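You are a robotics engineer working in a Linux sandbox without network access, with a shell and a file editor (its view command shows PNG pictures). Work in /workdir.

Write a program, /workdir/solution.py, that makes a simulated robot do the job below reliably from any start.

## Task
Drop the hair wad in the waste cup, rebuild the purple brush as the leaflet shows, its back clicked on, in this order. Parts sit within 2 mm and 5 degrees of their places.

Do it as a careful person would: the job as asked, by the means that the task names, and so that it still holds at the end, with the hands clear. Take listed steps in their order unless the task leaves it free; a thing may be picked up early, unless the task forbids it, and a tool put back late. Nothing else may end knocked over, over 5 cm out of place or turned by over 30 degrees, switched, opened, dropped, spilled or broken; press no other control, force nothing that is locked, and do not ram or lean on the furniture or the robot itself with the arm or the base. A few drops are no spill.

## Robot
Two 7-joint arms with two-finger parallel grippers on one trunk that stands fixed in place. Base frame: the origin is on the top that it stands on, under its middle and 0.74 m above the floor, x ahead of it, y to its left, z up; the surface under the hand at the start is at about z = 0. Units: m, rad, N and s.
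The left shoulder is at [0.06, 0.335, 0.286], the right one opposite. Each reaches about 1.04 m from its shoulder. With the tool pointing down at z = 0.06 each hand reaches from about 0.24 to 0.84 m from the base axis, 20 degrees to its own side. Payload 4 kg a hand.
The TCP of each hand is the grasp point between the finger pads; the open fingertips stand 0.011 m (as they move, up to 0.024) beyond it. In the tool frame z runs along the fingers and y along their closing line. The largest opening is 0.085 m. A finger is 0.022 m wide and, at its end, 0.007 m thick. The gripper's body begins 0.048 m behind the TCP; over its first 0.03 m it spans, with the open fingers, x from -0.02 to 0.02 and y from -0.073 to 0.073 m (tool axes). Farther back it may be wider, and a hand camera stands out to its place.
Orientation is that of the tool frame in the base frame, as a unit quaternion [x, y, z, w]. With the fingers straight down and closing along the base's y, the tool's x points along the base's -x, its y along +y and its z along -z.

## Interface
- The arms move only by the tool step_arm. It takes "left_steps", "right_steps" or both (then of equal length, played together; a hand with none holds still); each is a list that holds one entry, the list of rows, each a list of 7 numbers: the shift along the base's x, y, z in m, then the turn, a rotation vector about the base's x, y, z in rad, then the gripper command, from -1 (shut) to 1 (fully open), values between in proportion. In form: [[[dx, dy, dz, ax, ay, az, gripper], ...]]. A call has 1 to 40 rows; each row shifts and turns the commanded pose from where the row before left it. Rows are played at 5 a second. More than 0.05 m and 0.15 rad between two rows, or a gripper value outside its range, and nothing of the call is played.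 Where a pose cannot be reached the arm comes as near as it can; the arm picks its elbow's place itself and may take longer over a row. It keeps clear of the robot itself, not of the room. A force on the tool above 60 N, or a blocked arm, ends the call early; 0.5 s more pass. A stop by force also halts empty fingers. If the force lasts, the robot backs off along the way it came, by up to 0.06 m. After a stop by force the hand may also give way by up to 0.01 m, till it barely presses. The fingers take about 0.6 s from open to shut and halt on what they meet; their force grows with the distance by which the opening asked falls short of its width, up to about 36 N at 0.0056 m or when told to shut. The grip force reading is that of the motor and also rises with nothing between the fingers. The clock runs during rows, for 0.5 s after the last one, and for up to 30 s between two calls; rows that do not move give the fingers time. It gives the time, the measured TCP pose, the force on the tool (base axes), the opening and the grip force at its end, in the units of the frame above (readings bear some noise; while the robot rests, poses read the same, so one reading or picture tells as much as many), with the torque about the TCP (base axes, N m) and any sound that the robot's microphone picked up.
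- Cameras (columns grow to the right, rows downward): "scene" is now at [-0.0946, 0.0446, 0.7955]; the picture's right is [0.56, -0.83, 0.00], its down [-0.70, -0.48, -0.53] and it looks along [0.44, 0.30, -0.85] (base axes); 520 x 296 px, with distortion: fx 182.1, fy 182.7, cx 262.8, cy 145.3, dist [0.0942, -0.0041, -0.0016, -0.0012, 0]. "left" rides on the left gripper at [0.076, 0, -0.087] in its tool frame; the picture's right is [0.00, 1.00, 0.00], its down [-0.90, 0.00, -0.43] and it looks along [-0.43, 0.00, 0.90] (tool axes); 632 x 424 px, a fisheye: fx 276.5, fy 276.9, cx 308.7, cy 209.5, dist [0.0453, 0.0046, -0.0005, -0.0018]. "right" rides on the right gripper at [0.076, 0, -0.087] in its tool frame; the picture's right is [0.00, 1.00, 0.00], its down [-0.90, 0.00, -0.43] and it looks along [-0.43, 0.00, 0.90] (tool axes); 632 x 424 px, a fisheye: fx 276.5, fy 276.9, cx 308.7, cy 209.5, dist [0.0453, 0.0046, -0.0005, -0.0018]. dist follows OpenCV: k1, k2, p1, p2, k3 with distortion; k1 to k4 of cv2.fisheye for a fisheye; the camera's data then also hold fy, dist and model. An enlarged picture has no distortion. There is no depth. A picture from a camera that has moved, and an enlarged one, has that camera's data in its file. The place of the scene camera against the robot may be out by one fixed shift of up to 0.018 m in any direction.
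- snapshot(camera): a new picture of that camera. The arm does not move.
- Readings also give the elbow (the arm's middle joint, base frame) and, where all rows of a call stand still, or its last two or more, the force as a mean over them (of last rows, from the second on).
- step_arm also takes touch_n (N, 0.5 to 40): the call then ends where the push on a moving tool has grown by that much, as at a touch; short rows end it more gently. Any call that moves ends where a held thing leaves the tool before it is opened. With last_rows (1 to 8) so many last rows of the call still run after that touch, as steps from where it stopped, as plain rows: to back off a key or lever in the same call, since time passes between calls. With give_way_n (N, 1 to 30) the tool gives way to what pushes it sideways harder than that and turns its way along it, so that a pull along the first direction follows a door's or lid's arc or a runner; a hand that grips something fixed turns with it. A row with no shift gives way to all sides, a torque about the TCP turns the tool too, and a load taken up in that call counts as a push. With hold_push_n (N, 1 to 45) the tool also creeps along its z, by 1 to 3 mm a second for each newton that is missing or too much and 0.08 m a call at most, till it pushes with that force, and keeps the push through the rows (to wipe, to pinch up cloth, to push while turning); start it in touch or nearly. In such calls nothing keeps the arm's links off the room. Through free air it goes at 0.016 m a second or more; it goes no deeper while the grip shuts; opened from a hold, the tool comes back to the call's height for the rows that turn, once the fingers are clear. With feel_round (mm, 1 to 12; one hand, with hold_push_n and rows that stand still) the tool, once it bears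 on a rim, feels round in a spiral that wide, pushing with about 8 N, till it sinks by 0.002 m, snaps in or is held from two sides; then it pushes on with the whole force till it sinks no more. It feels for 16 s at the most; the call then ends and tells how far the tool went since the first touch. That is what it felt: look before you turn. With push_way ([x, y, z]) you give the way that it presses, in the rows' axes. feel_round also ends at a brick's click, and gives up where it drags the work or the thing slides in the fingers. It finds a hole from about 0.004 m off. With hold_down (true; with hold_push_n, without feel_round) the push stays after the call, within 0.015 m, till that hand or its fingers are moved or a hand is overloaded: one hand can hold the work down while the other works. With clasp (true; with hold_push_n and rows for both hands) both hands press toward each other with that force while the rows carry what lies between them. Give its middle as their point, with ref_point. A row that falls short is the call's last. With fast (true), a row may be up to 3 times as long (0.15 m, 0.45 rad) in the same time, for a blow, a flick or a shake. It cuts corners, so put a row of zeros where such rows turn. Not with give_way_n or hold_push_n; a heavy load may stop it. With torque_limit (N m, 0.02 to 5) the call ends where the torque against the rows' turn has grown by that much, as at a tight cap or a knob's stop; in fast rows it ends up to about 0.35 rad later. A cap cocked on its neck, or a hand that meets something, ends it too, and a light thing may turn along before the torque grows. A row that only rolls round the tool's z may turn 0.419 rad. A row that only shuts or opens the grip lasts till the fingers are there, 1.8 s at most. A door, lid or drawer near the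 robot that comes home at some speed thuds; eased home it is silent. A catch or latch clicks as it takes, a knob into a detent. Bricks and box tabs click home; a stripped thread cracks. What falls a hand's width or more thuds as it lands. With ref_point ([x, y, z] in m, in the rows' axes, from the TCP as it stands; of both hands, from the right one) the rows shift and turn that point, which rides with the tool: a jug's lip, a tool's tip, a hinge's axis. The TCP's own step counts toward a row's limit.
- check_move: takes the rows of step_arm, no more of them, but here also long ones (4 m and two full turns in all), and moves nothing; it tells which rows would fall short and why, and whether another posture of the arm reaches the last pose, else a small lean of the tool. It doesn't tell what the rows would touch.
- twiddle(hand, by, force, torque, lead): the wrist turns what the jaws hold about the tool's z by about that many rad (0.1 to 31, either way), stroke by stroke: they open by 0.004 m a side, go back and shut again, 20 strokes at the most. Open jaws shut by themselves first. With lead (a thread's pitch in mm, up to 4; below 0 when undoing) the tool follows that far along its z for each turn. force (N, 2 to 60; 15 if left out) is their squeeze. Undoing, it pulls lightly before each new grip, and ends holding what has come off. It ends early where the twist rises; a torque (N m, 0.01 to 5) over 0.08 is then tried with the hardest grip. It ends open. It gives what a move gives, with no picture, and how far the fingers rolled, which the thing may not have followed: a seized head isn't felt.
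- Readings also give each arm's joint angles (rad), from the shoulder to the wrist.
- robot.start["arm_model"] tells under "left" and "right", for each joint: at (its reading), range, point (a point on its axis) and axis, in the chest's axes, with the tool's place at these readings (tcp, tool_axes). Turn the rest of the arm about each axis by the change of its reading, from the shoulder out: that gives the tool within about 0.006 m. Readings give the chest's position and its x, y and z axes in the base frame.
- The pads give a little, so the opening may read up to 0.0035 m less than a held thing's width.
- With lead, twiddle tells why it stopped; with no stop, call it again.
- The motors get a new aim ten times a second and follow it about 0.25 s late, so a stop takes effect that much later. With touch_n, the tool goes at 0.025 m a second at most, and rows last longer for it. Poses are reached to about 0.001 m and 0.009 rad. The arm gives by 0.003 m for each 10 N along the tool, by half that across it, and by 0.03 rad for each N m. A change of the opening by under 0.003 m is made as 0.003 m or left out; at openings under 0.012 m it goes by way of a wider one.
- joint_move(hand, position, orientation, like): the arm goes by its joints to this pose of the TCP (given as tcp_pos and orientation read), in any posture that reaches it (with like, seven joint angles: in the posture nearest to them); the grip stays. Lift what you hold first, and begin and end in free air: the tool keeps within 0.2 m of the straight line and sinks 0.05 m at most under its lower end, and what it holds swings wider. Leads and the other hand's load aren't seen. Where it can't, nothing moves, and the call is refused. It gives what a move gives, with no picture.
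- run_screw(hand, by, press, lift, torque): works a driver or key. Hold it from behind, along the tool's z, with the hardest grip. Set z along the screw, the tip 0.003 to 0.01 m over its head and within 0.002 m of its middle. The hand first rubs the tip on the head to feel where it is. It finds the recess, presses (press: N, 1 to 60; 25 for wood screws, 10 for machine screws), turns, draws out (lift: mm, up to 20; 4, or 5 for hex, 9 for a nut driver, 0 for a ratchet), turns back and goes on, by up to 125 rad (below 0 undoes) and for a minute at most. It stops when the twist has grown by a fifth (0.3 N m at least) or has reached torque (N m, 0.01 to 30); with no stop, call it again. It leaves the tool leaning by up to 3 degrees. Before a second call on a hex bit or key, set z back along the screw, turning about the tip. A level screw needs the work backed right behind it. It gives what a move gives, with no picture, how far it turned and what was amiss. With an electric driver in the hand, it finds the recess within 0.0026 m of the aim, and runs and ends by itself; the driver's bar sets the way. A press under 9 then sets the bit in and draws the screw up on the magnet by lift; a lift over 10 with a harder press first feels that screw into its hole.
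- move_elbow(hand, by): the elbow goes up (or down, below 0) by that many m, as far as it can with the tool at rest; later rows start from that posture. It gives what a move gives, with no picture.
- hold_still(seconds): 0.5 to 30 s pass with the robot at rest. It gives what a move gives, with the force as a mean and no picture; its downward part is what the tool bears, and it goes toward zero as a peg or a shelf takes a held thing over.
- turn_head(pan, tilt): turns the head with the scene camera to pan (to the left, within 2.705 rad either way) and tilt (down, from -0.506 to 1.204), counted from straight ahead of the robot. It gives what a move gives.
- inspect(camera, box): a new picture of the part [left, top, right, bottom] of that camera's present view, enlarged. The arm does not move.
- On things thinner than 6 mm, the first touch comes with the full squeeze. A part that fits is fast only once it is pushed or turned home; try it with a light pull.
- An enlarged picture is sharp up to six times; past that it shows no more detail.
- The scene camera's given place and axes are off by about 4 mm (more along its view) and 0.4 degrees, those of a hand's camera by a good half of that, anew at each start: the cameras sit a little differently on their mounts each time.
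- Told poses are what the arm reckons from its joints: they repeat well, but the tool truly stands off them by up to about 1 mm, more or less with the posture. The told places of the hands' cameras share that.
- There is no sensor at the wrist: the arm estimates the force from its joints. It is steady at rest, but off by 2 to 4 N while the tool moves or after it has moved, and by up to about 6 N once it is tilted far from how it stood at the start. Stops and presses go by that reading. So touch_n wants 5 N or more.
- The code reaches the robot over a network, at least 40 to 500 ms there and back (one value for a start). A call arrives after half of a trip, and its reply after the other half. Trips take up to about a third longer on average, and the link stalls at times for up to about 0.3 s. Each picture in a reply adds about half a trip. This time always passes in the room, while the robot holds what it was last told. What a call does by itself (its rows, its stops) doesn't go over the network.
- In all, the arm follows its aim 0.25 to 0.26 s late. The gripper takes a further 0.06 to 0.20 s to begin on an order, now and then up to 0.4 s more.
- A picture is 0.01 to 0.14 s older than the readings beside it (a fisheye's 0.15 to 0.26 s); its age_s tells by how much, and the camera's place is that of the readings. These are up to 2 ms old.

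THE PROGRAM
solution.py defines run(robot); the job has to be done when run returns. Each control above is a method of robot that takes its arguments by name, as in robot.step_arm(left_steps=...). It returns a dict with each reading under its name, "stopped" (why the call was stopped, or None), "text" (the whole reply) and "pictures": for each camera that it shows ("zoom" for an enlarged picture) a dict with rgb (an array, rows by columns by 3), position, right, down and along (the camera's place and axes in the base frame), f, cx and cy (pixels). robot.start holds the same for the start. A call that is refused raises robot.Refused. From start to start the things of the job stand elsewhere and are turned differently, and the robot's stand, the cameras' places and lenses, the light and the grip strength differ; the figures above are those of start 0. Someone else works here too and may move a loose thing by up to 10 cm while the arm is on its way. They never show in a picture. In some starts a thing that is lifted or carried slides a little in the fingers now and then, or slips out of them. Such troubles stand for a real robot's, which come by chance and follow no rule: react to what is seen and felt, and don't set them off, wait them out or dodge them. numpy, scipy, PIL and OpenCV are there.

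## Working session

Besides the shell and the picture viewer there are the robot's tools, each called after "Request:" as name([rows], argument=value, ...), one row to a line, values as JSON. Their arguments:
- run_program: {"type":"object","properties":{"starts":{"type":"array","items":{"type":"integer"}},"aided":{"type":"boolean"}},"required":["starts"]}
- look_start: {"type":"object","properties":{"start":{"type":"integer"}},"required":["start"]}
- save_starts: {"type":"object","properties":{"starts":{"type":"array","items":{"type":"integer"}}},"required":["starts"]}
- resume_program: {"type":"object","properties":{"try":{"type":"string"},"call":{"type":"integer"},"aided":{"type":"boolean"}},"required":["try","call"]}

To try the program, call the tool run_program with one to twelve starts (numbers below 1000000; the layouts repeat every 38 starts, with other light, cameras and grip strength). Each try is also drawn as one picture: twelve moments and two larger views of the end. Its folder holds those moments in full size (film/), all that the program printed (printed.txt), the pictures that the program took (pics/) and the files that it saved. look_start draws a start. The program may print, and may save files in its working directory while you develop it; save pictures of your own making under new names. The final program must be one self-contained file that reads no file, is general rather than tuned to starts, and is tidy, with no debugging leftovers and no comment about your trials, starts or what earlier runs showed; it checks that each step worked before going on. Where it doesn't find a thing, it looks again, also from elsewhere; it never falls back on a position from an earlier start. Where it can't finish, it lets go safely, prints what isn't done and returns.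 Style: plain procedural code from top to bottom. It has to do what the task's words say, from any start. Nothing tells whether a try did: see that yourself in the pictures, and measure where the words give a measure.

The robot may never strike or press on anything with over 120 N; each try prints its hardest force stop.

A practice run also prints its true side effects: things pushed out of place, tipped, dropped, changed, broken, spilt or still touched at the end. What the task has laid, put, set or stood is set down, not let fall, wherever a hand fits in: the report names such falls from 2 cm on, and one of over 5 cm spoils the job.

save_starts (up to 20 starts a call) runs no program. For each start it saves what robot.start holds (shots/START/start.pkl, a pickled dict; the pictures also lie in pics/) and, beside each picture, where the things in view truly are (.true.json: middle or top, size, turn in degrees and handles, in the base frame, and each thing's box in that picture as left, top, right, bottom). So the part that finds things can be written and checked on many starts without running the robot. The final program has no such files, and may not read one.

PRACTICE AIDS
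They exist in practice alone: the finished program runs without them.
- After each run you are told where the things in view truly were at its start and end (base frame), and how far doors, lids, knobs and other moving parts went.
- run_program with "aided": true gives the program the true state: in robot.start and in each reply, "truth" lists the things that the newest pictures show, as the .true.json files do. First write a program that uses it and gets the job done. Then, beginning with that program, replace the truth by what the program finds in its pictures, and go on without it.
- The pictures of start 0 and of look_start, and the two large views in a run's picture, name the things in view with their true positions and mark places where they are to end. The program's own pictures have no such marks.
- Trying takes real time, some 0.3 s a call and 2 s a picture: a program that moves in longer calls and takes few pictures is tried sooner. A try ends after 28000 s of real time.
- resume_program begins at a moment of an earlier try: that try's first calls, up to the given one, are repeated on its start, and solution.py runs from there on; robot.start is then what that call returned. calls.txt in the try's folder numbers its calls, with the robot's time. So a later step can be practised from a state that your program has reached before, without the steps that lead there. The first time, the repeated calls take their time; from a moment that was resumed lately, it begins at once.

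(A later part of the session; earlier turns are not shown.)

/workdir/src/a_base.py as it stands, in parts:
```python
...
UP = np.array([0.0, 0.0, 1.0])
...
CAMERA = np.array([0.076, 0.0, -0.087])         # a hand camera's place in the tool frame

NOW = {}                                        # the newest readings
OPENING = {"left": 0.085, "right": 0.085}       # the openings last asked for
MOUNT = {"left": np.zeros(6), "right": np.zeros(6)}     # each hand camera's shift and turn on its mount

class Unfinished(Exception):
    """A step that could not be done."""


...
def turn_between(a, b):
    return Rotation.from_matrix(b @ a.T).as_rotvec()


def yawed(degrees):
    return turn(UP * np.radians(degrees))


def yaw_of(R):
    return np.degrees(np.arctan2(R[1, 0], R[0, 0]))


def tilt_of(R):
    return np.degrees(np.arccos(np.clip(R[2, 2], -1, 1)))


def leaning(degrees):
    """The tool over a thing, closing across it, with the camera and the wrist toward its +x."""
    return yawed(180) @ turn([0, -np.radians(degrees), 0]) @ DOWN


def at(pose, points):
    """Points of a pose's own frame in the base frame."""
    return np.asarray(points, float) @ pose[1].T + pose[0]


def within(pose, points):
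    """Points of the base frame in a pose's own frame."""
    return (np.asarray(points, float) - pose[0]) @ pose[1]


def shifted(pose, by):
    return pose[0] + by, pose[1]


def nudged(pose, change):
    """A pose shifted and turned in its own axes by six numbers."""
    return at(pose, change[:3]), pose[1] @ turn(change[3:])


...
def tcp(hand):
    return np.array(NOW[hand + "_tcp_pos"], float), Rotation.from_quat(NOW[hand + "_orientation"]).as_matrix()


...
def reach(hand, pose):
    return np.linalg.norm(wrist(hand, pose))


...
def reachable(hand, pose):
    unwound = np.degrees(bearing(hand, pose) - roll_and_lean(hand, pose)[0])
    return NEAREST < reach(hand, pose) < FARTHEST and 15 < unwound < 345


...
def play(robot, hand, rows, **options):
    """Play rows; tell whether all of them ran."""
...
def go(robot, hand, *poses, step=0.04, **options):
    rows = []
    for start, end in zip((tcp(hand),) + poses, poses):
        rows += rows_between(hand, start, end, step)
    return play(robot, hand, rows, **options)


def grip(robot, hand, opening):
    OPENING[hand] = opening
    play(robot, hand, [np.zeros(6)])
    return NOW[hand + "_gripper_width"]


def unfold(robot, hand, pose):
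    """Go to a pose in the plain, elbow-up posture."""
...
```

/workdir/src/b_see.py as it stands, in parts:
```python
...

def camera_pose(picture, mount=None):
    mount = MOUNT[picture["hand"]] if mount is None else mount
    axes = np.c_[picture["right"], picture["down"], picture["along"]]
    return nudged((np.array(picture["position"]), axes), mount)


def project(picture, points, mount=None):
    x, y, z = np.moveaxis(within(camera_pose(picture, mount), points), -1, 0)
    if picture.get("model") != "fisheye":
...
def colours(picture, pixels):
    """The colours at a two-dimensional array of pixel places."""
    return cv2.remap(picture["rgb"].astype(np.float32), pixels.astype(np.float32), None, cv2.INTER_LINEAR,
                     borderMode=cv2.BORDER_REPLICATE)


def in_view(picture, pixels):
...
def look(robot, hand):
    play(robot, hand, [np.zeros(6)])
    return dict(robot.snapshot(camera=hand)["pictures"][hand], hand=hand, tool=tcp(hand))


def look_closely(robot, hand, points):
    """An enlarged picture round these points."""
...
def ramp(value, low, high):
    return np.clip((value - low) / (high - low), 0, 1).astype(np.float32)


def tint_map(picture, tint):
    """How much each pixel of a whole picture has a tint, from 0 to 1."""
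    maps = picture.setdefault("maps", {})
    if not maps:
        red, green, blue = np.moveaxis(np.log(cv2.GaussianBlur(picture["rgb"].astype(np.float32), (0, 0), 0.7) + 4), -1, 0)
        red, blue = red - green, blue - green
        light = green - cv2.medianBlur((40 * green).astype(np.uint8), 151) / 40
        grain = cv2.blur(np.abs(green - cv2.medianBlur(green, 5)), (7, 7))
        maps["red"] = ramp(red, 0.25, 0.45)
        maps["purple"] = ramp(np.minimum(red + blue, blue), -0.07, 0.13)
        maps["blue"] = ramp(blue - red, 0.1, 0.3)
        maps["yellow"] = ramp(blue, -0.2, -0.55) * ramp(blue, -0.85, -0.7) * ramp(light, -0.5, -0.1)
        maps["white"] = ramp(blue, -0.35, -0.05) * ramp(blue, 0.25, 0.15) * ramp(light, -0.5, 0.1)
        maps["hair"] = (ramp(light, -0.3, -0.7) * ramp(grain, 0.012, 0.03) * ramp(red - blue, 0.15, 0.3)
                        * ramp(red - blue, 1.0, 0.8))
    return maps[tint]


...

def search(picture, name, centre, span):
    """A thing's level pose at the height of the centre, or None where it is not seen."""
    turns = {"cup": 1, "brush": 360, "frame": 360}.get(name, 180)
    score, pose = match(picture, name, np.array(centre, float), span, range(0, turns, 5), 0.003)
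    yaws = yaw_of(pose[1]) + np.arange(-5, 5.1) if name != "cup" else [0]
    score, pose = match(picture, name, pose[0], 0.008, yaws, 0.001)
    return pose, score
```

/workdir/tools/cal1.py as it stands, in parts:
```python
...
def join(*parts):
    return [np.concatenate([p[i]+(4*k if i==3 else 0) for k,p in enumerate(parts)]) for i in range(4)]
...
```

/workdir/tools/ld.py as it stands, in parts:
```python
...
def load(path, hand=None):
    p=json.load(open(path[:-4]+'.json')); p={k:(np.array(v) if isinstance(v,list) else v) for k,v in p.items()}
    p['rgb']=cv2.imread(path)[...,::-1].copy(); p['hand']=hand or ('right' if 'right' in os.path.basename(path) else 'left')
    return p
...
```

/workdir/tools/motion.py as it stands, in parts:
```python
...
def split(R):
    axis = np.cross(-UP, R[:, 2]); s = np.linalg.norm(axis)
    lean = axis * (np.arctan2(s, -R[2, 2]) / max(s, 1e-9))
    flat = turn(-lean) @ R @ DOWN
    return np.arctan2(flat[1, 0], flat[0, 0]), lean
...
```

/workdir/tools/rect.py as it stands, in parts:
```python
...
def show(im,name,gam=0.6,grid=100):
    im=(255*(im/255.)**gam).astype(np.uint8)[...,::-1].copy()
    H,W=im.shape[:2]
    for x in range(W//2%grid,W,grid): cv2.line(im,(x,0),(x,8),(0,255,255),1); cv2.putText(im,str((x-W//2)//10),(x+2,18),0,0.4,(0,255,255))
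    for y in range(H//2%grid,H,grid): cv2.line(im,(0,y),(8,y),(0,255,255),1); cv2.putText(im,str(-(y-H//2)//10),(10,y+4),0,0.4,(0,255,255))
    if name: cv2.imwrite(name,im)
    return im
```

View /workdir/view/a.png

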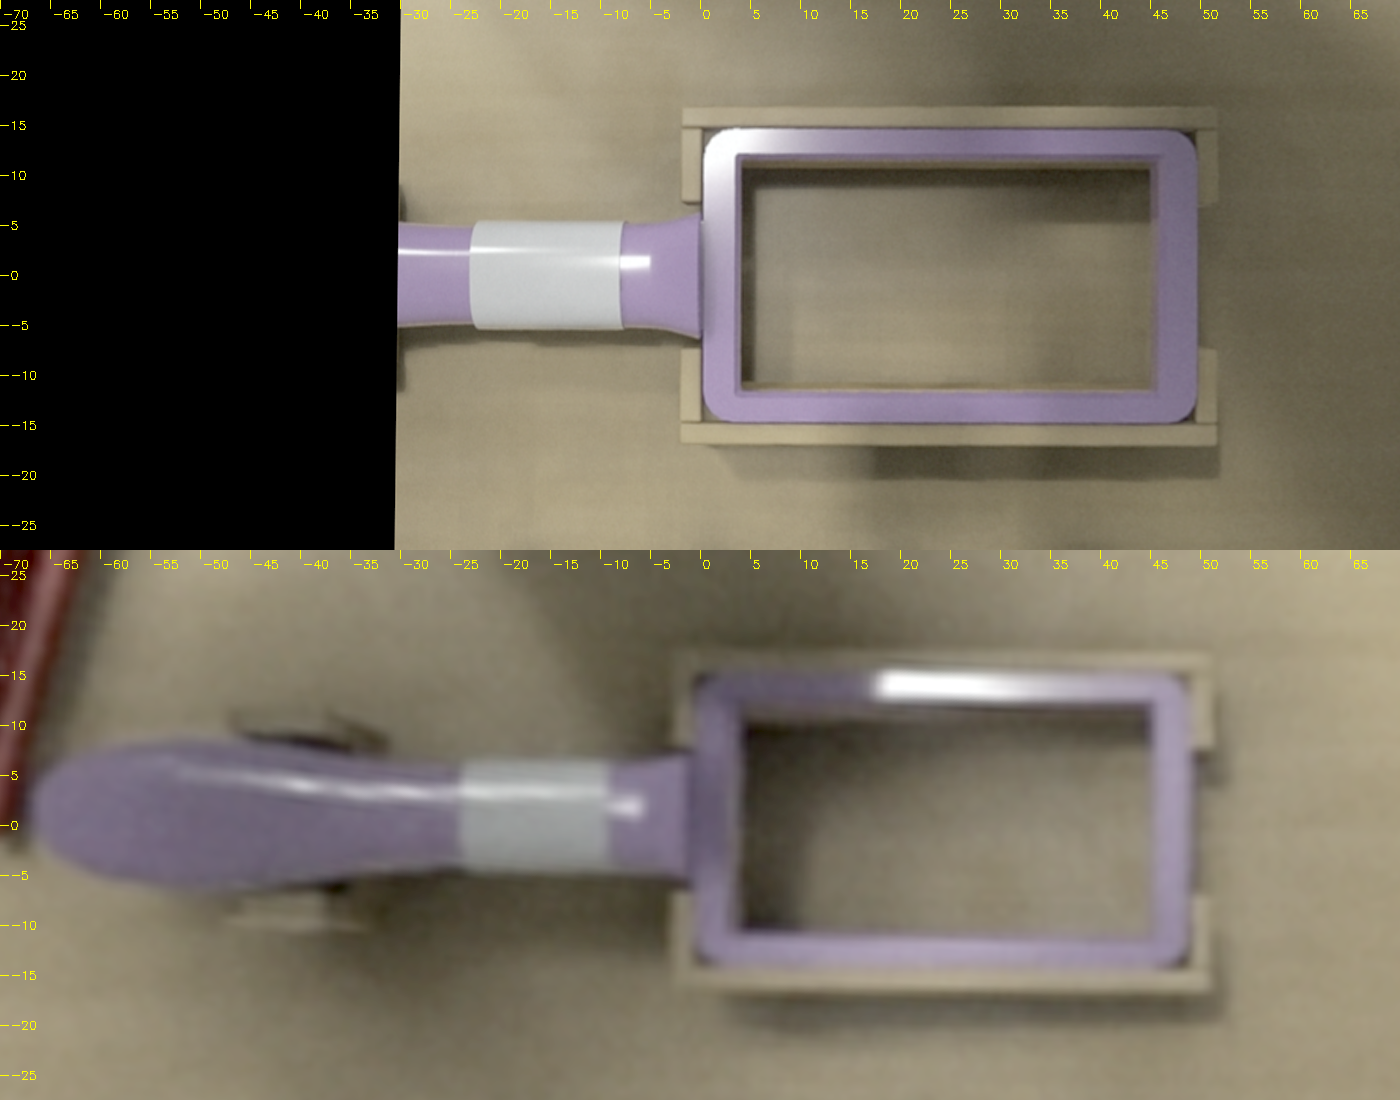

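```bash
cd /workdir; python3 - <<'E'
s=open('src/b_see.py').read()
a=s.index("def search(")
s=s[:a]+'''def search(picture, name, near, span):
    """The level pose of a thing that lies within a span of a point, or None where it is not seen."""
    height, least = LOOKS[name]
    turns = {"cup": 1, "brush": 360, "frame": 360}.get(name, 180)
    _, (place, R) = match(picture, name, np.r_[near[:2], floor(near) + height], span, range(0, turns, 5), 0.003)
    ray = place - camera_pose(picture)[0]
    place = place + ray / ray[2] * (floor(place) + height - place[2])
    yaws = [0] if name == "cup" else yaw_of(R) + np.arange(-5, 5.1)
    score, pose = match(picture, name, place, 0.008, yaws, 0.001)
    return pose if score > least else None


# ---------------------------------------------------------------- measuring by edges

def outline(rings, eye, sides=(0, 1, 2, 3), hole=False):
    """Points on the silhouette of a stack of rectangles (half length, half width, height), seen from
    an eye in their own frame, each with its edge's direction and the way out of the material."""
    rings = np.array(rings)
    edges = []
    for side in sides:
        axis, sign = side % 2, 1 if side < 2 else -1
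        slope = (rings[:, axis] - sign * eye[axis]) / (eye[2] - rings[:, 2])
        ring = rings[np.argmin(slope) if hole else np.argmax(slope)]
        out, along = sign * np.eye(3)[axis], np.eye(3)[1 - axis]
        for t in np.linspace(-1, 1, 24 if axis else 14) * (rings[:, 1 - axis].min() - 0.005):
            edges.append([out * ring[axis] + along * t + UP * ring[2], along, -out if hole else out])
    return edges


def edges_of(name, eye):
    if name == "frame":
        edges = (outline([(0.049, 0.0292, 0.0)], eye, sides=(1, 3))
                 + outline([(0.0428, 0.024, 0.0), (0.0428, 0.024, -0.006)], eye, hole=True))
    elif name == "cushion":
        edges = outline([(0.0457, 0.026, 0.008), (0.0457, 0.026, 0.0), (0.041, 0.0198, -0.008)], eye)
    else:
        edges = outline([(0.0465, 0.0268, 0.007), (0.0478, 0.028, 0.0062), (0.0485, 0.0287, 0.004),
                         (0.0485, 0.0287, -0.007)], eye)
    return np.moveaxis(np.array(edges), 1, 0)


def edge_tint(name, rgb):
    red, green, blue = np.moveaxis(rgb, -1, 0)
    if name == "cushion":
        return (red - np.maximum(green, blue)) / (red + green + 20)
    return (blue - green) / (blue + green + 20)


def trace(picture, name, pose, edges, span):
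    """For each edge point the pixel, within a span across the edge, where the thing's tint ends;
    with the picture's way across the edge there, and whether the edge is clear."""
    points, along, out = edges
    pixels = project(picture, at(pose, points))
    tangent = project(picture, at(pose, points + 0.001 * along)) - pixels
    tangent /= np.linalg.norm(tangent, axis=1)[:, None]
    normal = tangent[:, ::-1] * [-1, 1]
    normal *= np.sign(np.sum(normal * (project(picture, at(pose, points + 0.001 * out)) - pixels), 1))[:, None]
    pitch = max(0.5, span * picture["f"] / np.linalg.norm(pose[0] - picture["position"]) / 14)
    offsets = np.arange(-26, 27) * pitch
    line = pixels[:, None] + offsets[:, None] * normal[:, None]
    profile = np.mean([colours(picture, line + k * tangent[:, None]) for k in (-3, -1.5, 0, 1.5, 3)], 0)
    tint = gaussian_filter1d(edge_tint(name, profile), 2, axis=1)
    drop = tint[:, 6:-18] - tint[:, 18:-6]
    index = np.argmax(drop, 1) + 12
    window = np.take_along_axis(profile, (index[:, None] + np.arange(-10, 11))[..., None], 1) ** 2.2
    outside = window[:, -3:].mean(1, keepdims=True)
    contrast = window[:, :3].mean(1, keepdims=True) - outside
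    share = np.clip(np.sum((window - outside) * contrast, 2) / (np.sum(contrast ** 2, 2) + 1e-9), 0, 1)
    found = pixels + (offsets[index] + (share.sum(1) - 10.5) * pitch)[:, None] * normal
    return found, normal, (drop.max(1) > 0.05) & in_view(picture, found)


def fit(pictures, name, guess, doubt, spans=(0.008, 0.004, 0.002, 0.001), mount_doubt=1e-6):
    """Fit a thing's pose, and the camera's place on its mount, to the thing's edges in pictures.
    The doubts are how far the guesses may be out. Gives the pose, the mount and the share of edge that fits."""
    start = np.r_[np.zeros(6), MOUNT[pictures[0]["hand"]]]
    doubts = np.r_[doubt, np.ones(6) * mount_doubt]
    state = start
    for span in spans:
        pose, traced = nudged(guess, state[:6]), []
        for picture in pictures:
            picture = dict(picture, mount=state[6:])
            edges = edges_of(name, within(pose, camera_pose(picture)[0]))
            scale = np.linalg.norm(pose[0] - picture["position"]) / picture["f"] / 0.0002
            traced.append((picture, edges[0], scale) + trace(picture, name, pose, edges, span))

        def misfits(values):
            moved = nudged(guess, values[:6])
            return np.concatenate([
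                scale * np.sum((project(dict(seen, mount=values[6:]), at(moved, points)) - found) * normal, 1)[clear]
                for seen, points, scale, found, normal, clear in traced] + [(values - start) / doubts])

        state = least_squares(misfits, state, loss="soft_l1", f_scale=span * 800, x_scale=np.minimum(doubts, 0.001)).x
    share = np.sum(np.abs(misfits(state)[:-12]) < 3) / sum(len(item[1]) for item in traced)
    return nudged(guess, state[:6]), state[6:], share


'''
s=s.replace('''def camera_pose(picture, mount=None):
    mount = MOUNT[picture["hand"]] if mount is None else mount
    axes = np.c_[picture["right"], picture["down"], picture["along"]]
    return nudged((np.array(picture["position"]), axes), mount)


def project(picture, points, mount=None):
    x, y, z = np.moveaxis(within(camera_pose(picture, mount), points), -1, 0)''','''def camera_pose(picture):
    axes = np.c_[picture["right"], picture["down"], picture["along"]]
    return nudged((np.array(picture["position"]), axes), picture.get("mount", MOUNT[picture["hand"]]))


def project(picture, points):
    x, y, z = np.moveaxis(within(camera_pose(picture), points), -1, 0)''')
open('src/b_see.py','w').write(s)
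s=open('src/a_base.py').read()
s=s.replace('''NOW = {}  ''','''BOARD_TOP = 0.012
HALF = {"cushion": (0.0455, 0.026, 0.008), "back": (0.049, 0.029, 0.007), "row": (0.041, 0.002, 0.0155),
        "brush": (0.112, 0.022, 0.017), "wad": (0.041, 0.024, 0.011), "cup": (0.052, 0.052, 0.055)}
# Per thing: how high over its support it is looked for, and the least score that counts as seen.
LOOKS = {"frame": (0.028, 0.5), "cushion": (0.011, 0.4), "back": (0.008, 0.55), "row": (0.031, 0.25),
         "brush": (0.014, 0.42), "wad": (0.012, 0.4), "cup": (0.055, 0.4)}
NECK, WAD_ON_BRUSH = np.array([-0.012, 0.0, 0.0]), np.array([0.073, 0.0, 0.025])    # in the brush's frame
REST = {"left": np.array([0.34, 0.6, 0.25]), "right": np.array([0.3, -0.4, 0.25])}

SEEN = {}                                       # each thing's pose as last seen
NOW = {}  ''')
open('src/a_base.py','w').write(s)
E
cat > src/c_plan.py <<'E'
# ---------------------------------------------------------------- the table and what is on it

def floor(points):
    """The height of the board, or of the table, under these points."""
    if "frame" not in SEEN:
        return BOARD_TOP
    off = np.abs(within(SEEN["frame"], points) - [-0.0445, -0.055, 0.0])
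    return BOARD_TOP * ((off[..., 0] < 0.35) & (off[..., 1] < 0.12))


def holder(index):
    """The pose of a holder's top, with x pointing away from the frame."""
    return nudged(SEEN["frame"], np.array([0.0355 - 0.042 * index, -0.107, -0.015, 0, 0, -np.pi / 2]))


def handle():
    return shifted(SEEN["frame"], SEEN["frame"][1] @ [-0.115, 0.0, 0.003]), (0.066, 0.015, 0.009)


def obstacles(*but):
    """Boxes (pose, half sizes) round the fixtures and the loose things."""
    frame = SEEN["frame"]
    boxes = [((at(frame, middle), frame[1]), half) for middle, half in [
        ([0.0, 0.0, -0.014], (0.055, 0.034, 0.014)),                # the cradle
        ([-0.13, 0.0, -0.014], (0.016, 0.021, 0.017)),              # the handle's rest
        ([-0.05, -0.4, 0.1], (0.3, 0.2, 0.15))]]                    # the leaflet
    boxes += [handle()] + [(holder(index), (0.045, 0.006, 0.018)) for index in range(10)]
    return boxes + [(pose, HALF[name]) for name, pose in SEEN.items() if name in HALF and name not in but]


def gap(points, boxes):
    """The least distance of points from boxes; below zero inside one."""
    return min(np.max(np.abs(within(pose, points)) - half, axis=1).min() for pose, half in boxes)


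def block(half, count=9):
    """A grid of points that fills a box."""
    return np.stack(np.meshgrid(*[np.linspace(-1, 1, n) for n in (count, count, 3)]), -1).reshape(-1, 3) * half


def fingertip(opening):
    """How far the fingertips stand beyond the TCP."""
    return np.sqrt(0.057 ** 2 - (opening / 2 - 0.0063) ** 2) - 0.033


def fingers(opening):
    """Points on the fingers, which thicken away from their tips, in the tool frame."""
    return np.array([[x, side * (opening / 2 + y * (0.007 + 0.45 * back)), fingertip(opening) - back]
                     for x in (-0.011, 0.0, 0.011) for side in (-1, 1) for y in (0.0, 0.5, 1.0)
                     for back in (0.0, 0.01, 0.02, 0.03, 0.045)])


def gripping(pose, point, lean, width):
    """The tool's pose with its fingertips, shut on this width, at a point of a thing."""
    R = pose[1] @ leaning(lean)
    return at(pose, point) - R[:, 2] * fingertip(width), R


def reversed_(pose):
    return pose[0], pose[1] @ yawed(180)


def carrying(held, pose):
    """The tool's pose that brings a thing, held at a pose in the tool frame, to a pose."""
    R = pose[1] @ held[1].T
    return pose[0] - R @ held[0], R


def relative(tool, pose):
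    return within(tool, pose[0]), tool[1].T @ pose[1]


def best_grasp(hand, name, options, opening):
    """Of (cost, tool pose) options the cheapest that is in reach, with room for the fingers; or None."""
    boxes, ranked = obstacles(name), []
    for cost, tool in options:
        if reachable(hand, tool) and reachable(hand, nudged(tool, np.array([0, 0, -0.04, 0, 0, 0]))):
            room = min(gap(at(tool, fingers(opening) - [0, 0, back]), boxes) for back in (0.0, 0.015, 0.03))
            if room > 0.001:
                ranked.append((cost + 500 * max(0.0, 0.008 - room), tool))
    return min(ranked, key=lambda item: item[0])[1] if ranked else None


# ---------------------------------------------------------------- moving about and looking round

def travel(robot, hand, pose, height=0.13):
    """Up to a height, across, and down to a pose."""
    here = tcp(hand)
    way = [shifted(end, UP * (height - end[0][2])) for end in (here, pose) if end[0][2] < height - 0.002]
    if not go(robot, hand, *way, pose):
        go(robot, hand, shifted(tcp(hand), 0.03 * UP))
        raise Setback(f"the {hand} arm was stopped on its way")


def rest(robot, hand):
    if np.linalg.norm(tcp(hand)[0] - REST[hand]) > 0.02:
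        travel(robot, hand, (REST[hand], leaning(0)), 0.16)


def viewpoint(hand, pose, lean, distance):
    """The tool's pose that shows a thing clear of the fingers, from as near as the arm gets."""
    R = pose[1] @ leaning(lean)
    for far in np.arange(distance, 0.4, 0.01):
        tool = pose[0] - R @ (CAMERA + far * np.array([-0.26, 0.0, 0.966])), R
        if reachable(hand, tool):
            return far, tool
    return np.inf, None


def go_to_view(robot, hand, pose, distance):
    options = [(viewpoint(hand, end, lean, distance), lean) for end in (pose, reversed_(pose)) for lean in (12, 0, -15, 30)]
    (far, tool), _ = min(options, key=lambda item: item[0][0] + 0.001 * abs(item[1] - 10))
    if tool is None:
        raise Setback(f"the {hand} hand can't get a view")
    travel(robot, hand, tool)


def survey(robot, names, spots=((0.335, 0.47), (0.335, 0.12), (0.4, 0.7), (0.45, -0.1), (0.27, 0.3), (0.45, 0.3))):
    """Look over the table from above, from one spot after another, till these things are seen."""
    for x, y in spots:
        missing = [name for name in names if name not in SEEN]
        if not missing:
            return
        rest(robot, "right")
        travel(robot, "left", (np.array([x, y, 0.3]), leaning(0)))
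        picture = look(robot, "left")
        for name in missing:
            pose = search(picture, name, np.array([x, y, 0.0]), 0.3)
            if pose is not None:
                SEEN[name] = pose
    missing = [name for name in names if name not in SEEN]
    if missing:
        raise Setback("not found: " + ", ".join(missing))


def find(robot, hand, name, distance=0.2):
    """Look at a thing from close by, following it if it is not where it was."""
    survey(robot, [name])
    for _ in range(3):
        before = SEEN[name]
        go_to_view(robot, hand, before, distance)
        pose = search(look(robot, hand), name, before[0], 0.13)
        if pose is None:
            break
        if name in ("cushion", "back", "wad") and pose[1][:, 0] @ before[1][:, 0] < 0:
            pose = reversed_(pose)
        SEEN[name] = pose
        if np.linalg.norm((pose[0] - before[0])[:2]) < 0.025:
            return pose
    del SEEN[name]
    raise Setback(f"lost sight of the {name}")


def calibrate(robot):
    """Find how the left camera sits on its mount, from views of the frame all round."""
    frame, pictures = SEEN["frame"], []
    for yaw, lean, distance in (180, -10, 0.18), (-90, 15, 0.16), (0, 30, 0.15), (0, 12, 0.16):
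        tool = viewpoint("left", (frame[0], frame[1] @ yawed(yaw)), lean, distance)[1]
        if tool is not None:
            travel(robot, "left", tool, 0.1)
            pictures.append(look_closely(robot, "left", at(frame, block((0.06, 0.04, 0.0)))))
    pose, mount, share = fit(pictures, "frame", frame, [0.01, 0.01, 0.0003, 0.0005, 0.0005, 0.05],
                             (0.006, 0.004, 0.002, 0.001, 0.001), np.array([0.003] * 3 + [0.005] * 3))
    if share < 0.6:
        del SEEN["frame"]
        raise Setback("the views of the frame don't agree")
    SEEN["frame"], MOUNT["left"] = pose, mount


def free_spot(robot):
    """A bare place on the table beside the board, long enough for the brush, that both hands reach."""
    beside = at(SEEN["frame"], [-0.5, -0.18, 0.0]) * [1, 1, 0]
    rest(robot, "right")
    travel(robot, "left", (beside + [-0.03, 0.03, 0.27], leaning(0)))
    picture = look(robot, "left")
    offsets = sorted(((x, y) for x in np.arange(-0.08, 0.1, 0.02) for y in np.arange(-0.12, 0.03, 0.02)), key=np.linalg.norm)
    for x, y in offsets:
        spot = beside + [x, y, 0.0]
        area = spot + block((0.13, 0.07, 0.0), 30)
        pixels = project(picture, area)[None].astype(np.float32)
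        littered = cv2.remap(tint_map(picture, "litter"), pixels, None, cv2.INTER_LINEAR) * in_view(picture, pixels)
        far_end = spot + [0.08, 0.0, 0.05], leaning(0)
        if littered.mean() < 0.004 and not floor(area).any() and reachable("left", far_end):
            return spot
    raise Setback("no free place on the table")


# ---------------------------------------------------------------- taking and putting down

def close_on(robot, hand, tool, opening, widths):
    """Come down along the fingers to a tool pose and grip; the width must be within these bounds."""
    grip(robot, hand, opening)
    above = nudged(tool, np.array([0, 0, -0.04, 0, 0, 0]))
    travel(robot, hand, above, min(tcp(hand)[0][2], 0.13))
    go(robot, hand, tool, step=0.005, touch_n=7)
    if within(tool, tcp(hand)[0])[2] > -0.004 and widths[0] < grip(robot, hand, 0.0) < widths[1]:
        return
    let_go(robot, hand, opening)
    raise Setback(f"the {hand} hand missed its grip")


def holds(hand, widths):
    return widths[0] < NOW[hand + "_gripper_width"] < widths[1]


def let_go(robot, hand, opening):
    grip(robot, hand, opening)
    go(robot, hand, nudged(tcp(hand), np.array([0, 0, -0.045, 0, 0, 0])), step=0.015)


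def set_down(robot, hand, tool, opening):
    """Lower what is held to a tool pose, or till it touches, and let go."""
    go(robot, hand, shifted(tool, 0.012 * UP), step=0.005, touch_n=8)
    go(robot, hand, shifted(tool, -0.006 * UP), step=0.002, touch_n=6)
    let_go(robot, hand, opening)


E
cat > src/d_wad.py <<'E'
# ---------------------------------------------------------------- the hair wad

def take_neck(robot, hand, brush, leans):
    options = [(cost, gripping(pose, NECK * sign - UP * (0.009 - 0.00016 * abs(lean)), lean, 0.02))
               for cost, (pose, sign, lean) in enumerate(leans)]
    tool = best_grasp(hand, "brush", options, 0.05)
    if tool is None:
        raise Setback("no room to grip the brush")
    close_on(robot, hand, tool, 0.05, GRIPS["brush"])


def move_brush(robot, brush, goal):
    """Carry the yellow brush by its neck to a pose."""
    take_neck(robot, "left", brush, [(brush, 1, 0), (brush, 1, 15), (brush, 1, -15), (reversed_(brush), -1, 0)])
    here = tcp("left")
    there = carrying(relative(here, brush), goal)
    carry(robot, "left", "brush", shifted(there, 0.04 * UP), 0.105)
    set_down(robot, "left", there, 0.05)
    SEEN["brush"] = goal


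def carry(robot, hand, name, pose, height):
    """Travel with a thing in the hand; it counts as unseen from here on."""
    SEEN.pop(name, None)
    travel(robot, hand, pose, height)
    if not holds(hand, GRIPS[name]):
        raise Setback(f"the {name} slipped out")


def wad_on(picture, brush):
    return match(picture, "wad", at(brush, WAD_ON_BRUSH), 0.012, [yaw_of(brush[1])], 0.002)[0] > LOOKS["wad"][1]


def pull_wad(robot, brush):
    """The right hand holds the brush down while the left lifts the wad off it."""
    travel(robot, "left", (at(brush, [0.12, 0.1, 0.15]), leaning(0)))
    take_neck(robot, "right", brush, [(reversed_(brush), -1, 25)])
    try:
        tool = gripping(brush, WAD_ON_BRUSH * [1, 1, 0] + 0.014 * UP, 0, 0.049)
        close_on(robot, "left", tool, 0.085, GRIPS["wad"])
        go(robot, "left", shifted(tool, 0.05 * UP), step=0.005)
    finally:
        let_go(robot, "right", 0.05)
        rest(robot, "right")


def take_loose_wad(robot):
    wad = find(robot, "left", "wad")
    options = [(abs(lean) / 10, gripping(end, -0.008 * UP, lean, 0.049))
               for end in (wad, reversed_(wad)) for lean in (0, 15, -15, 30, -30)]
    tool = best_grasp("left", "wad", options, 0.08)
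    if tool is None:
        raise Setback("no room to grip the wad")
    close_on(robot, "left", tool, 0.08, GRIPS["wad"])


def wad_in_cup(robot):
    cup = find(robot, "left", "cup")
    picture = look(robot, "left")
    pixels = project(picture, cup[0] - 0.03 * UP + block((0.025, 0.025, 0.0), 20))[None].astype(np.float32)
    return cv2.remap(tint_map(picture, "blue"), pixels, None, cv2.INTER_LINEAR).mean() < 0.6


def drop_wad(robot):
    carry(robot, "left", "wad", shifted(tcp("left"), 0.01 * UP), 0.0)
    cup = find(robot, "left", "cup", 0.22)
    tool = np.r_[cup[0][:2], floor(cup[0]) + 0.078], tcp("left")[1]
    carry(robot, "left", "wad", shifted(tool, 0.03 * UP), 0.12)
    go(robot, "left", tool, step=0.005, touch_n=6)
    let_go(robot, "left", 0.065)


def bin_wad(robot, home):
    """One go at getting the wad, from wherever it is, into the cup. Notes the brush's own place."""
    brush = find(robot, "left", "brush", 0.26)
    if wad_on(look(robot, "left"), brush):
        if not home or floor(brush[0]) or abs(yaw_of(brush[1])) > 20:
            spot = free_spot(robot)
            brush = find(robot, "left", "brush", 0.26)
            home[:] = home or [brush]
            move_brush(robot, brush, (spot + UP * LOOKS["brush"][0], np.eye(3)))
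            brush = find(robot, "left", "brush", 0.26)
        pull_wad(robot, brush)
        drop_wad(robot)
    elif not wad_in_cup(robot):
        take_loose_wad(robot)
        drop_wad(robot)
    if not wad_in_cup(robot):
        raise Setback("the wad is not in the cup")


def return_brush(robot, home):
    for moved in (False, True):
        brush = find(robot, "left", "brush", 0.26)
        if np.linalg.norm((brush[0] - home[0])[:2]) < 0.02 and brush[1][:, 0] @ home[1][:, 0] > 0.97:
            return
        if not moved:
            move_brush(robot, brush, home)
    raise Setback("the yellow brush is not back in its place")


E
cat > src/e_parts.py <<'E'
# ---------------------------------------------------------------- the cushion and the back

def measure(robot, hand, name, guess, doubt, spans=(0.008, 0.004, 0.002, 0.001)):
    """A thing's full pose from one enlarged picture, or None where its edges don't fit."""
    picture = look_closely(robot, hand, at(guess, block((0.06, 0.04, 0.008))))
    pose, _, share = fit([picture], name, guess, doubt, spans)
    return pose if share > 0.55 else None


def lying(robot, hand, name):
    """The pose of a part that lies about, maybe tilted over the board's edge."""
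    pose = measure(robot, hand, name, find(robot, hand, name, 0.17), [0.01, 0.01, 0.01, 0.2, 0.2, 0.1])
    if pose is None:
        raise Setback(f"the {name} is not clear to see")
    underside = at(pose, block(HALF[name]) * [0.9, 0.8, 0] - UP * HALF[name][2])
    hover = np.min(underside[:, 2] - floor(underside))
    SEEN[name] = shifted(pose, -hover * UP) if abs(hover) < 0.008 else pose
    return SEEN[name]


def part_grasps(name, pose, leans, offsets):
    height = {"cushion": 0.0035, "back": -0.001}[name]
    return [(abs(lean - leans[0]) / 20 + abs(offset) * 50, gripping(end, [offset, 0, height], lean, 2 * HALF[name][1]))
            for end in (pose, reversed_(pose)) for lean in leans for offset in offsets]


def lift_part(robot, hand, name, pose):
    """Lift a gripped part, drawing it out first where it lies under the handle."""
    go(robot, hand, shifted(tcp(hand), 0.002 * UP), step=0.002)
    if gap(at(pose, block(HALF[name], 21)) + 0.02 * UP, [handle()]) < 0.005:
        go(robot, hand, shifted(tcp(hand), -0.025 * SEEN["frame"][1][:, 0]), step=0.005, touch_n=8)
    go(robot, hand, shifted(tcp(hand), 0.03 * UP), step=0.01)


def lay_out(robot, name):
    """Lay a part level on the free table, lengthwise as the frame lies."""
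    spot = free_spot(robot) + UP * HALF[name][2], SEEN["frame"][1]
    hand = "right" if reach("right", gripping(SEEN[name], [0, 0, 0], 0, 0.05)) < 0.7 else "left"
    rest(robot, "left" if hand == "right" else "right")
    pose = lying(robot, hand, name)
    opening = 2 * HALF[name][1] + 0.016
    tool = best_grasp(hand, name, part_grasps(name, pose, (0, 12, -12, 24, -24), np.arange(-3, 4) * 0.009), opening)
    if tool is None:
        raise Setback(f"no room to grip the {name}")
    close_on(robot, hand, tool, opening, GRIPS[name])
    held = relative(tcp(hand), pose)
    there = max((carrying(held, end) for end in (spot, reversed_(spot))), key=lambda tool: reachable(hand, tool))
    lift_part(robot, hand, name, pose)
    carry(robot, hand, name, shifted(there, 0.03 * UP), 0.1)
    set_down(robot, hand, there, opening)
    SEEN[name] = spot
    rest(robot, "right")


def take_part(robot, name):
    """Get a part into the left hand, held as it is to be put in; gives its pose in the tool frame."""
    opening = 2 * HALF[name][1] + 0.016
    for _ in range(2):
        survey(robot, [name])
        if best_grasp("left", name, part_grasps(name, SEEN[name], [LEAN], [0.0]), opening) is not None:
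            rest(robot, "right")
            pose = lying(robot, "left", name)
            tool = best_grasp("left", name, part_grasps(name, pose, [LEAN], [0.0]), opening)
            if tool is not None and tilt_of(pose[1]) < 5:
                close_on(robot, "left", tool, opening, GRIPS[name])
                pose = pose if pose[1][:, 0] @ tool[1][:, 0] > 0 else reversed_(pose)
                held = relative(tcp("left"), pose)
                lift_part(robot, "left", name, pose)
                return held
        lay_out(robot, name)
    raise Setback(f"the {name} does not lie so that the left hand can take it")


E
python3 - <<'E'
s=open('/workdir/src/a_base.py').read()
s=s.replace('''class Unfinished(Exception):
    """A step that could not be done."""''','''class Setback(Exception):
    """A step went wrong; the hand holds nothing that it shouldn't, and the step may be tried again."""''')
s=s.replace('''REST = {''','''GRIPS = {"cushion": (0.04, 0.056), "back": (0.05, 0.062), "row": (0.002, 0.0055), "brush": (0.013, 0.028),
         "wad": (0.03, 0.058)}                  # the openings that show a thing to be held
LEAN = 12                                       # the left hand's lean over the frame, to keep its wrist in reach
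REST = {''')
open('/workdir/src/a_base.py','w').write(s)
s=open('/workdir/src/b_see.py').read()
s=s.replace('''    return maps[tint]''','''        maps["litter"] = np.maximum.reduce([maps["red"], ramp(blue, 0.05, 0.15), ramp(blue, -0.5, -0.6), maps["hair"]])
    return maps[tint]''')
open('/workdir/src/b_see.py','w').write(s)
E
cat > src/dev.py <<'E'

# ======== dev hooks
import json, sys, time
def _f(p): return None if p is None else '[%.1f %.1f %.1f] y%.1f t%.1f'%(*(p[0]*1000),yaw_of(p[1]),tilt_of(p[1]))
TRUE={}
def T(name):
    key={'cushion':'cushion','back':'brush back','brush':'hairbrush','wad':'wad','cup':'cup','frame':'handle','row':'pin row'}[name]
    return [(t.get('centre'),t.get('yaw'),t.get('tilt')) for k,v in TRUE.items() if key in k for t in v]
class Spy:
    def __init__(s,r): s.r=r; s.start=r.start; s.Refused=r.Refused; s.n=0
    def __getattr__(s,k):
        f=getattr(s.r,k)
        def g(**a):
            r=f(**a); s.n+=1
            if r.get('pictures'):
                d={}
                for t in r.get('truth',[]): d.setdefault(t['name'],[]).append(t)
                TRUE.update(d)
            if r.get('stopped'): log('  #%d stop'%s.n,r['stopped'][-45:],r['left_tcp_pos'],r['right_tcp_pos'][2])
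            for l in r['text'].split('\n'):
                if 'sound' in l.lower() or 'click' in l.lower() or 'thud' in l.lower() or 'short' in l.lower(): log('  #%d'%s.n,l[:150])
            return r
        return g
LOG=open('log.txt','w')
def log(*a): LOG.write(' '.join(str(x) for x in a)+'\n'); LOG.flush()
def wrap(name,show):
    f=globals()[name]
    def g(*a,**k):
        try: r=f(*a,**k)
        except Setback as e:
            log('SETBACK in',name,e); raise
        log('#%d t%.0f'%(SPY.n,NOW['clock']),name,show(a,r)); return r
    globals()[name]=g
_match=match
def match(*a):
    r=_match(*a); LAST[0]=r[0]; return r
LAST=[0]
wrap('search',lambda a,r:'%s %s s%.2f T%s'%(a[1],_f(r),LAST[0],T(a[1])[:1] if a[1]!='row' else ''))
wrap('fit',lambda a,r:'%s %s share %.2f %s T%s'%(a[1],_f(r[0]),r[2],np.round(r[1]*1000,1) if len(a[0])>1 else '',T(a[1])[:1]))
wrap('close_on',lambda a,r:'%s %s w%s'%(a[1],_f(tcp(a[1])),NOW[a[1]+'_gripper_width']))
wrap('free_spot',lambda a,r:np.round(r,3))
wrap('wad_on',lambda a,r:'%s %.2f'%(r,LAST[0]))
wrap('wad_in_cup',lambda a,r:'%s T%s'%(r,T('wad')))
wrap('lying',lambda a,r:_f(r))
_run=run
def run(robot):
    global SPY
    SPY=Spy(robot)
    try: _run(SPY)
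    finally: pickle.dump((SEEN,MOUNT),open('state.pkl','wb'))
import pickle
E
cat > src/x1.py <<'E'
def persist(robot, step, *arguments, tries=4):
    for _ in range(tries):
        try:
            return step(robot, *arguments)
        except Setback as setback:
            last = setback
    raise last
def run(robot):
    NOW.update(robot.start)
    unfold(robot,'right',(REST['right'],leaning(0)))
    unfold(robot,'left',(np.array([0.335,0.47,0.30]),leaning(0)))
    survey(robot,['frame','brush','cup','cushion','back'])
    calibrate(robot)
    home=[]
    persist(robot,bin_wad,home,tries=2)
    persist(robot,return_brush,home[0],tries=2)
    held=persist(robot,take_part,'cushion',tries=2)
    log(held)
E
cat > tools/build.sh <<'E'
#!/bin/bash
# usage: build.sh last-file... ; always starts with the base files
cd /workdir/src; cat a_base.py b_see.py c_plan.py d_wad.py e_parts.py "$@" > ../solution.py; python3 -m py_compile ../solution.py
E
chmod +x tools/build.sh; tools/build.sh x1.py dev.py
```

```text
(no output)
```

Request:
run_program(starts=[0], aided=true)

```text
start 0: the program ran to its end; ended at 216 s after 113 calls; force stops 0; side effects: sb pad is still touched; picture: runs/012_start0/film.png
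truly, at the start (base frame, m): hair wad middle [0.373, 0.615, 0.051], turned 0.0 degrees; waste cup top [0.33, 0.723, 0.016], turned -90.0 degrees; red brush cushion middle [0.198, 0.26, 0.02], turned 165.0 degrees; pin row middle [0.352, 0.505, 0.027], turned 0.0 degrees; pin row middle [0.352, 0.463, 0.027], turned 0.0 degrees; pin row middle [0.352, 0.421, 0.027], turned 0.0 degrees; pin row middle [0.352, 0.379, 0.027], turned 0.0 degrees; pin row middle [0.352, 0.337, 0.027], turned 0.0 degrees; pin row middle [0.352, 0.295, 0.027], turned 0.0 degrees; pin row middle [0.352, 0.253, 0.027], turned 0.0 degrees; pin row middle [0.352, 0.211, 0.027], turned 0.0 degrees; pin row middle [0.352, 0.169, 0.027], turned 0.0 degrees; pin row middle [0.352, 0.127, 0.027], turned 0.0 degrees; purple brush back middle [0.211, 0.145, 0.019], turned -118.0 degrees; hairbrush middle [0.3, 0.615, 0.029], turned 0.0 degrees; brush leaflet middle [0.578, 0.422, 0.133], turned -91.0 degrees
truly, at the end (base frame, m): hair wad middle [0.329, 0.722, 0.027], turned 5.0 degrees; red brush cushion middle [0.419, -0.029, 0.04], turned 90.0 degrees; pin row middle [0.352, 0.337, 0.027], turned 0.0 degrees; pin row middle [0.352, 0.295, 0.027], turned 0.0 degrees; pin row middle [0.352, 0.253, 0.027], turned 0.0 degrees; pin row middle [0.352, 0.211, 0.027], turned 0.0 degrees; pin row middle [0.352, 0.169, 0.027], turned 0.0 degrees; pin row middle [0.352, 0.127, 0.027], turned 0.0 degrees; purple brush back middle [0.211, 0.145, 0.019], turned -118.0 degrees; yellow t-shirt middle [0.153, -0.135, 0.035], its own corners (two of the hem, then the upper outer ends) [[0.073, -0.129, 0.002], [0.152, -0.109, 0.001], [0.171, -0.233, 0.001], [0.093, -0.062, 0.003]], the middle of its top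 edge [0.246, -0.187, 0.002], 18% lying open; purple brush handle middle [0.245, 0.405, 0.043], turned -90.0 degrees
```

```bash
cd /workdir; cat runs/012_start0/log.txt | cut -c1-190
```

```text
#5 t18 search frame [246.0 467.0 40.0] y89.0 t0.0 s0.78 T[([0.245, 0.405, 0.043], -90.0, 0)]
#5 t18 search brush [298.0 610.0 26.0] y0.0 t0.0 s0.62 T[]
#5 t18 search cup [328.0 721.0 67.0] y0.0 t0.0 s0.95 T[(None, -90.0, None)]
#5 t18 search cushion [199.0 258.0 23.0] y166.0 t0.0 s0.86 T[([0.198, 0.26, 0.02], 165.0, 0)]
#5 t18 search back [221.0 162.0 20.0] y62.0 t0.0 s0.60 T[([0.211, 0.145, 0.019], -118.0, 0)]
#17 t36 fit frame [245.6 469.8 39.8] y90.4 t0.0 share 1.00 [-2.1 -2.5 -4.1 -3.3  0.9 -2.5] T[([0.245, 0.405, 0.043], -90.0, 0)]
#20 t42 search brush [300.0 614.0 26.0] y0.0 t0.0 s0.68 T[([0.3, 0.615, 0.029], 0.0, 0)]
#22 t43 wad_on True 0.77
#25 t48 free_spot [ 0.429 -0.029  0.   ]
#28 t55 search brush [300.0 614.0 26.0] y0.0 t0.0 s0.68 T[([0.3, 0.615, 0.029], 0.0, 0)]
#32 t62 close_on left [288.4 613.6 41.4] y-0.2 t179.6 w0.0197
  #35 stop  the row's line, as far along as the tool got [0.4184, -0.0296, 0.0294] 0.2498
#40 t77 search brush [430.9 -30.0 14.0] y0.0 t0.0 s0.67 T[([0.43, -0.029, 0.017], 0.0, 0)]
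#45 t91 close_on right [409.2 -30.9 31.4] y179.8 t155.2 w0.0197
#49 t98 close_on left [503.4 -29.7 48.6] y-0.1 t179.7 w0.0492
#57 t117 search cup [330.0 723.0 67.0] y0.0 t0.0 s0.80 T[(None, -90.0, None)]
#64 t126 search cup [329.0 723.0 67.0] y0.0 t0.0 s0.58 T[(None, -90.0, None)]
#66 t127 wad_in_cup True T[([0.329, 0.722, 0.027], 5.0, 2)]
#69 t133 search brush [430.9 -31.0 14.0] y0.0 t0.0 s0.66 T[([0.43, -0.03, 0.017], 0.0, 0)]
#73 t140 close_on left [418.5 -30.6 29.1] y-0.0 t179.5 w0.0197
  #76 stop  the row's line, as far along as the tool got [0.2871, 0.6139, 0.0409] 0.2512
#81 t155 search brush [299.0 613.0 26.0] y0.0 t0.0 s0.68 T[([0.299, 0.614, 0.029], 0.0, 0)]
#84 t162 free_spot [ 0.429 -0.029  0.   ]
#88 t173 search cushion [202.0 259.0 23.0] y166.0 t0.0 s0.79 T[([0.198, 0.26, 0.02], 165.0, 0)]
#90 t175 fit cushion [198.1 260.0 22.2] y165.0 t0.1 share 1.00  T[([0.198, 0.26, 0.02], 165.0, 0)]
#90 t175 lying [198.1 260.0 20.1] y165.0 t0.1
#94 t182 close_on right [198.0 259.8 44.2] y164.9 t179.9 w0.0444
  #99 stop  the row's line, as far along as the tool got [0.3405, 0.601, 0.2493] 0.0321
#105 t205 search cushion [418.9 -32.0 11.0] y91.0 t0.0 s0.83 T[([0.419, -0.029, 0.008], 90.0, 0)]
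#107 t206 fit cushion [419.3 -29.5 8.1] y90.6 t0.2 share 1.00  T[([0.419, -0.029, 0.008], 90.0, 0)]
#107 t206 lying [419.3 -29.5 8.2] y90.6 t0.2
#111 t213 close_on left [419.2 -24.8 32.1] y90.5 t167.9 w0.0449
(array([4.46208170e-04, 5.28626749e-05, 2.43764516e-02]), array([[ 0.97855229, -0.00184011, -0.20599037],
       [-0.00156483, -0.99999765,  0.00149926],
       [-0.20599264, -0.00114476, -0.97855287]]))
```

```bash
cd /workdir
tail -3 runs/012_start0/calls.txt; cat > src/x2.py <<'E'
def restore(robot,run,opening=0.0):
    NOW.update(robot.start)
    s,m=pickle.load(open('/workdir/runs/%s/state.pkl'%run,'rb')); SEEN.update(s); MOUNT.update(m); OPENING['left']=opening
def err(tool):
    p,R=tcp('left'); return np.r_[p-tool[0],turn_between(tool[1],R)]
def show(tag,e): log(tag,np.round(e[:3]*1000,1),np.round(e[3:]*1000))
def run(robot):
    restore(robot,'012_start0')
    base=gripping(SEEN['frame'],[0,0,0.05],12,0.05)
    travel(robot,'left',base,0.12)
    rng=np.random.default_rng(0)
    for D in ([2,2,2,0,0,15],[2,0,0,0,0,15],[0,0,6,0,0,0],[2,2,3,12,12,15]):
        D=np.array(D)/1000; log('D',D*1000)
        for k in range(3):
            tool=shifted(base,rng.normal(size=3)*0.01); go(robot,'left',tool); show(' first',err(tool))
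            play(robot,'left',[D,-D]); show('   a',err(tool))
            for i in range(2):
                play(robot,'left',[D,-D-err(tool)]); show('   b',err(tool))
            play(robot,'left',[np.array([0,0,-.003,0,0,0])]); show('   down3',err(shifted(tool,-.003*UP)))
E
tools/build.sh x2.py dev.py
```

```text
111 213.3 s step_arm
112 214.4 s step_arm
113 216.0 s step_arm
```

Request:
resume_program(try="012_start0", call=113)

```text
start 0: the program ran to its end; ended at 285 s after 61 calls; force stops 0; side effects: sb pad is still touched; picture: runs/013_start0/film.png
truly, at the start (base frame, m): hair wad middle [0.373, 0.615, 0.051], turned 0.0 degrees; waste cup top [0.33, 0.723, 0.016], turned -90.0 degrees; red brush cushion middle [0.198, 0.26, 0.02], turned 165.0 degrees; pin row middle [0.352, 0.505, 0.027], turned 0.0 degrees; pin row middle [0.352, 0.463, 0.027], turned 0.0 degrees; pin row middle [0.352, 0.421, 0.027], turned 0.0 degrees; pin row middle [0.352, 0.379, 0.027], turned 0.0 degrees; pin row middle [0.352, 0.337, 0.027], turned 0.0 degrees; pin row middle [0.352, 0.295, 0.027], turned 0.0 degrees; pin row middle [0.352, 0.253, 0.027], turned 0.0 degrees; pin row middle [0.352, 0.211, 0.027], turned 0.0 degrees; pin row middle [0.352, 0.169, 0.027], turned 0.0 degrees; pin row middle [0.352, 0.127, 0.027], turned 0.0 degrees; purple brush back middle [0.211, 0.145, 0.019], turned -118.0 degrees; hairbrush middle [0.3, 0.615, 0.029], turned 0.0 degrees; brush leaflet middle [0.578, 0.422, 0.133], turned -91.0 degrees
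truly, at the end (base frame, m): hair wad middle [0.329, 0.722, 0.027], turned 5.0 degrees; waste cup top [0.33, 0.723, 0.016], turned -90.0 degrees; red brush cushion middle [0.251, 0.471, 0.085], turned 90.0 degrees; pin row middle [0.352, 0.505, 0.027], turned 0.0 degrees; pin row middle [0.352, 0.463, 0.027], turned 0.0 degrees; pin row middle [0.352, 0.421, 0.027], turned 0.0 degrees; pin row middle [0.352, 0.379, 0.027], turned 0.0 degrees; pin row middle [0.352, 0.337, 0.027], turned 0.0 degrees; pin row middle [0.352, 0.295, 0.027], turned 0.0 degrees; pin row middle [0.352, 0.253, 0.027], turned 0.0 degrees; pin row middle [0.352, 0.211, 0.027], turned 0.0 degrees; pin row middle [0.352, 0.169, 0.027], turned 0.0 degrees; pin row middle [0.352, 0.127, 0.027], turned 0.0 degrees; purple brush back middle [0.211, 0.145, 0.019], turned -118.0 degrees; purple brush handle middle [0.245, 0.405, 0.043], turned -90.0 degrees; brush board middle [0.3, 0.425, 0.023], turned -90.0 degrees
```

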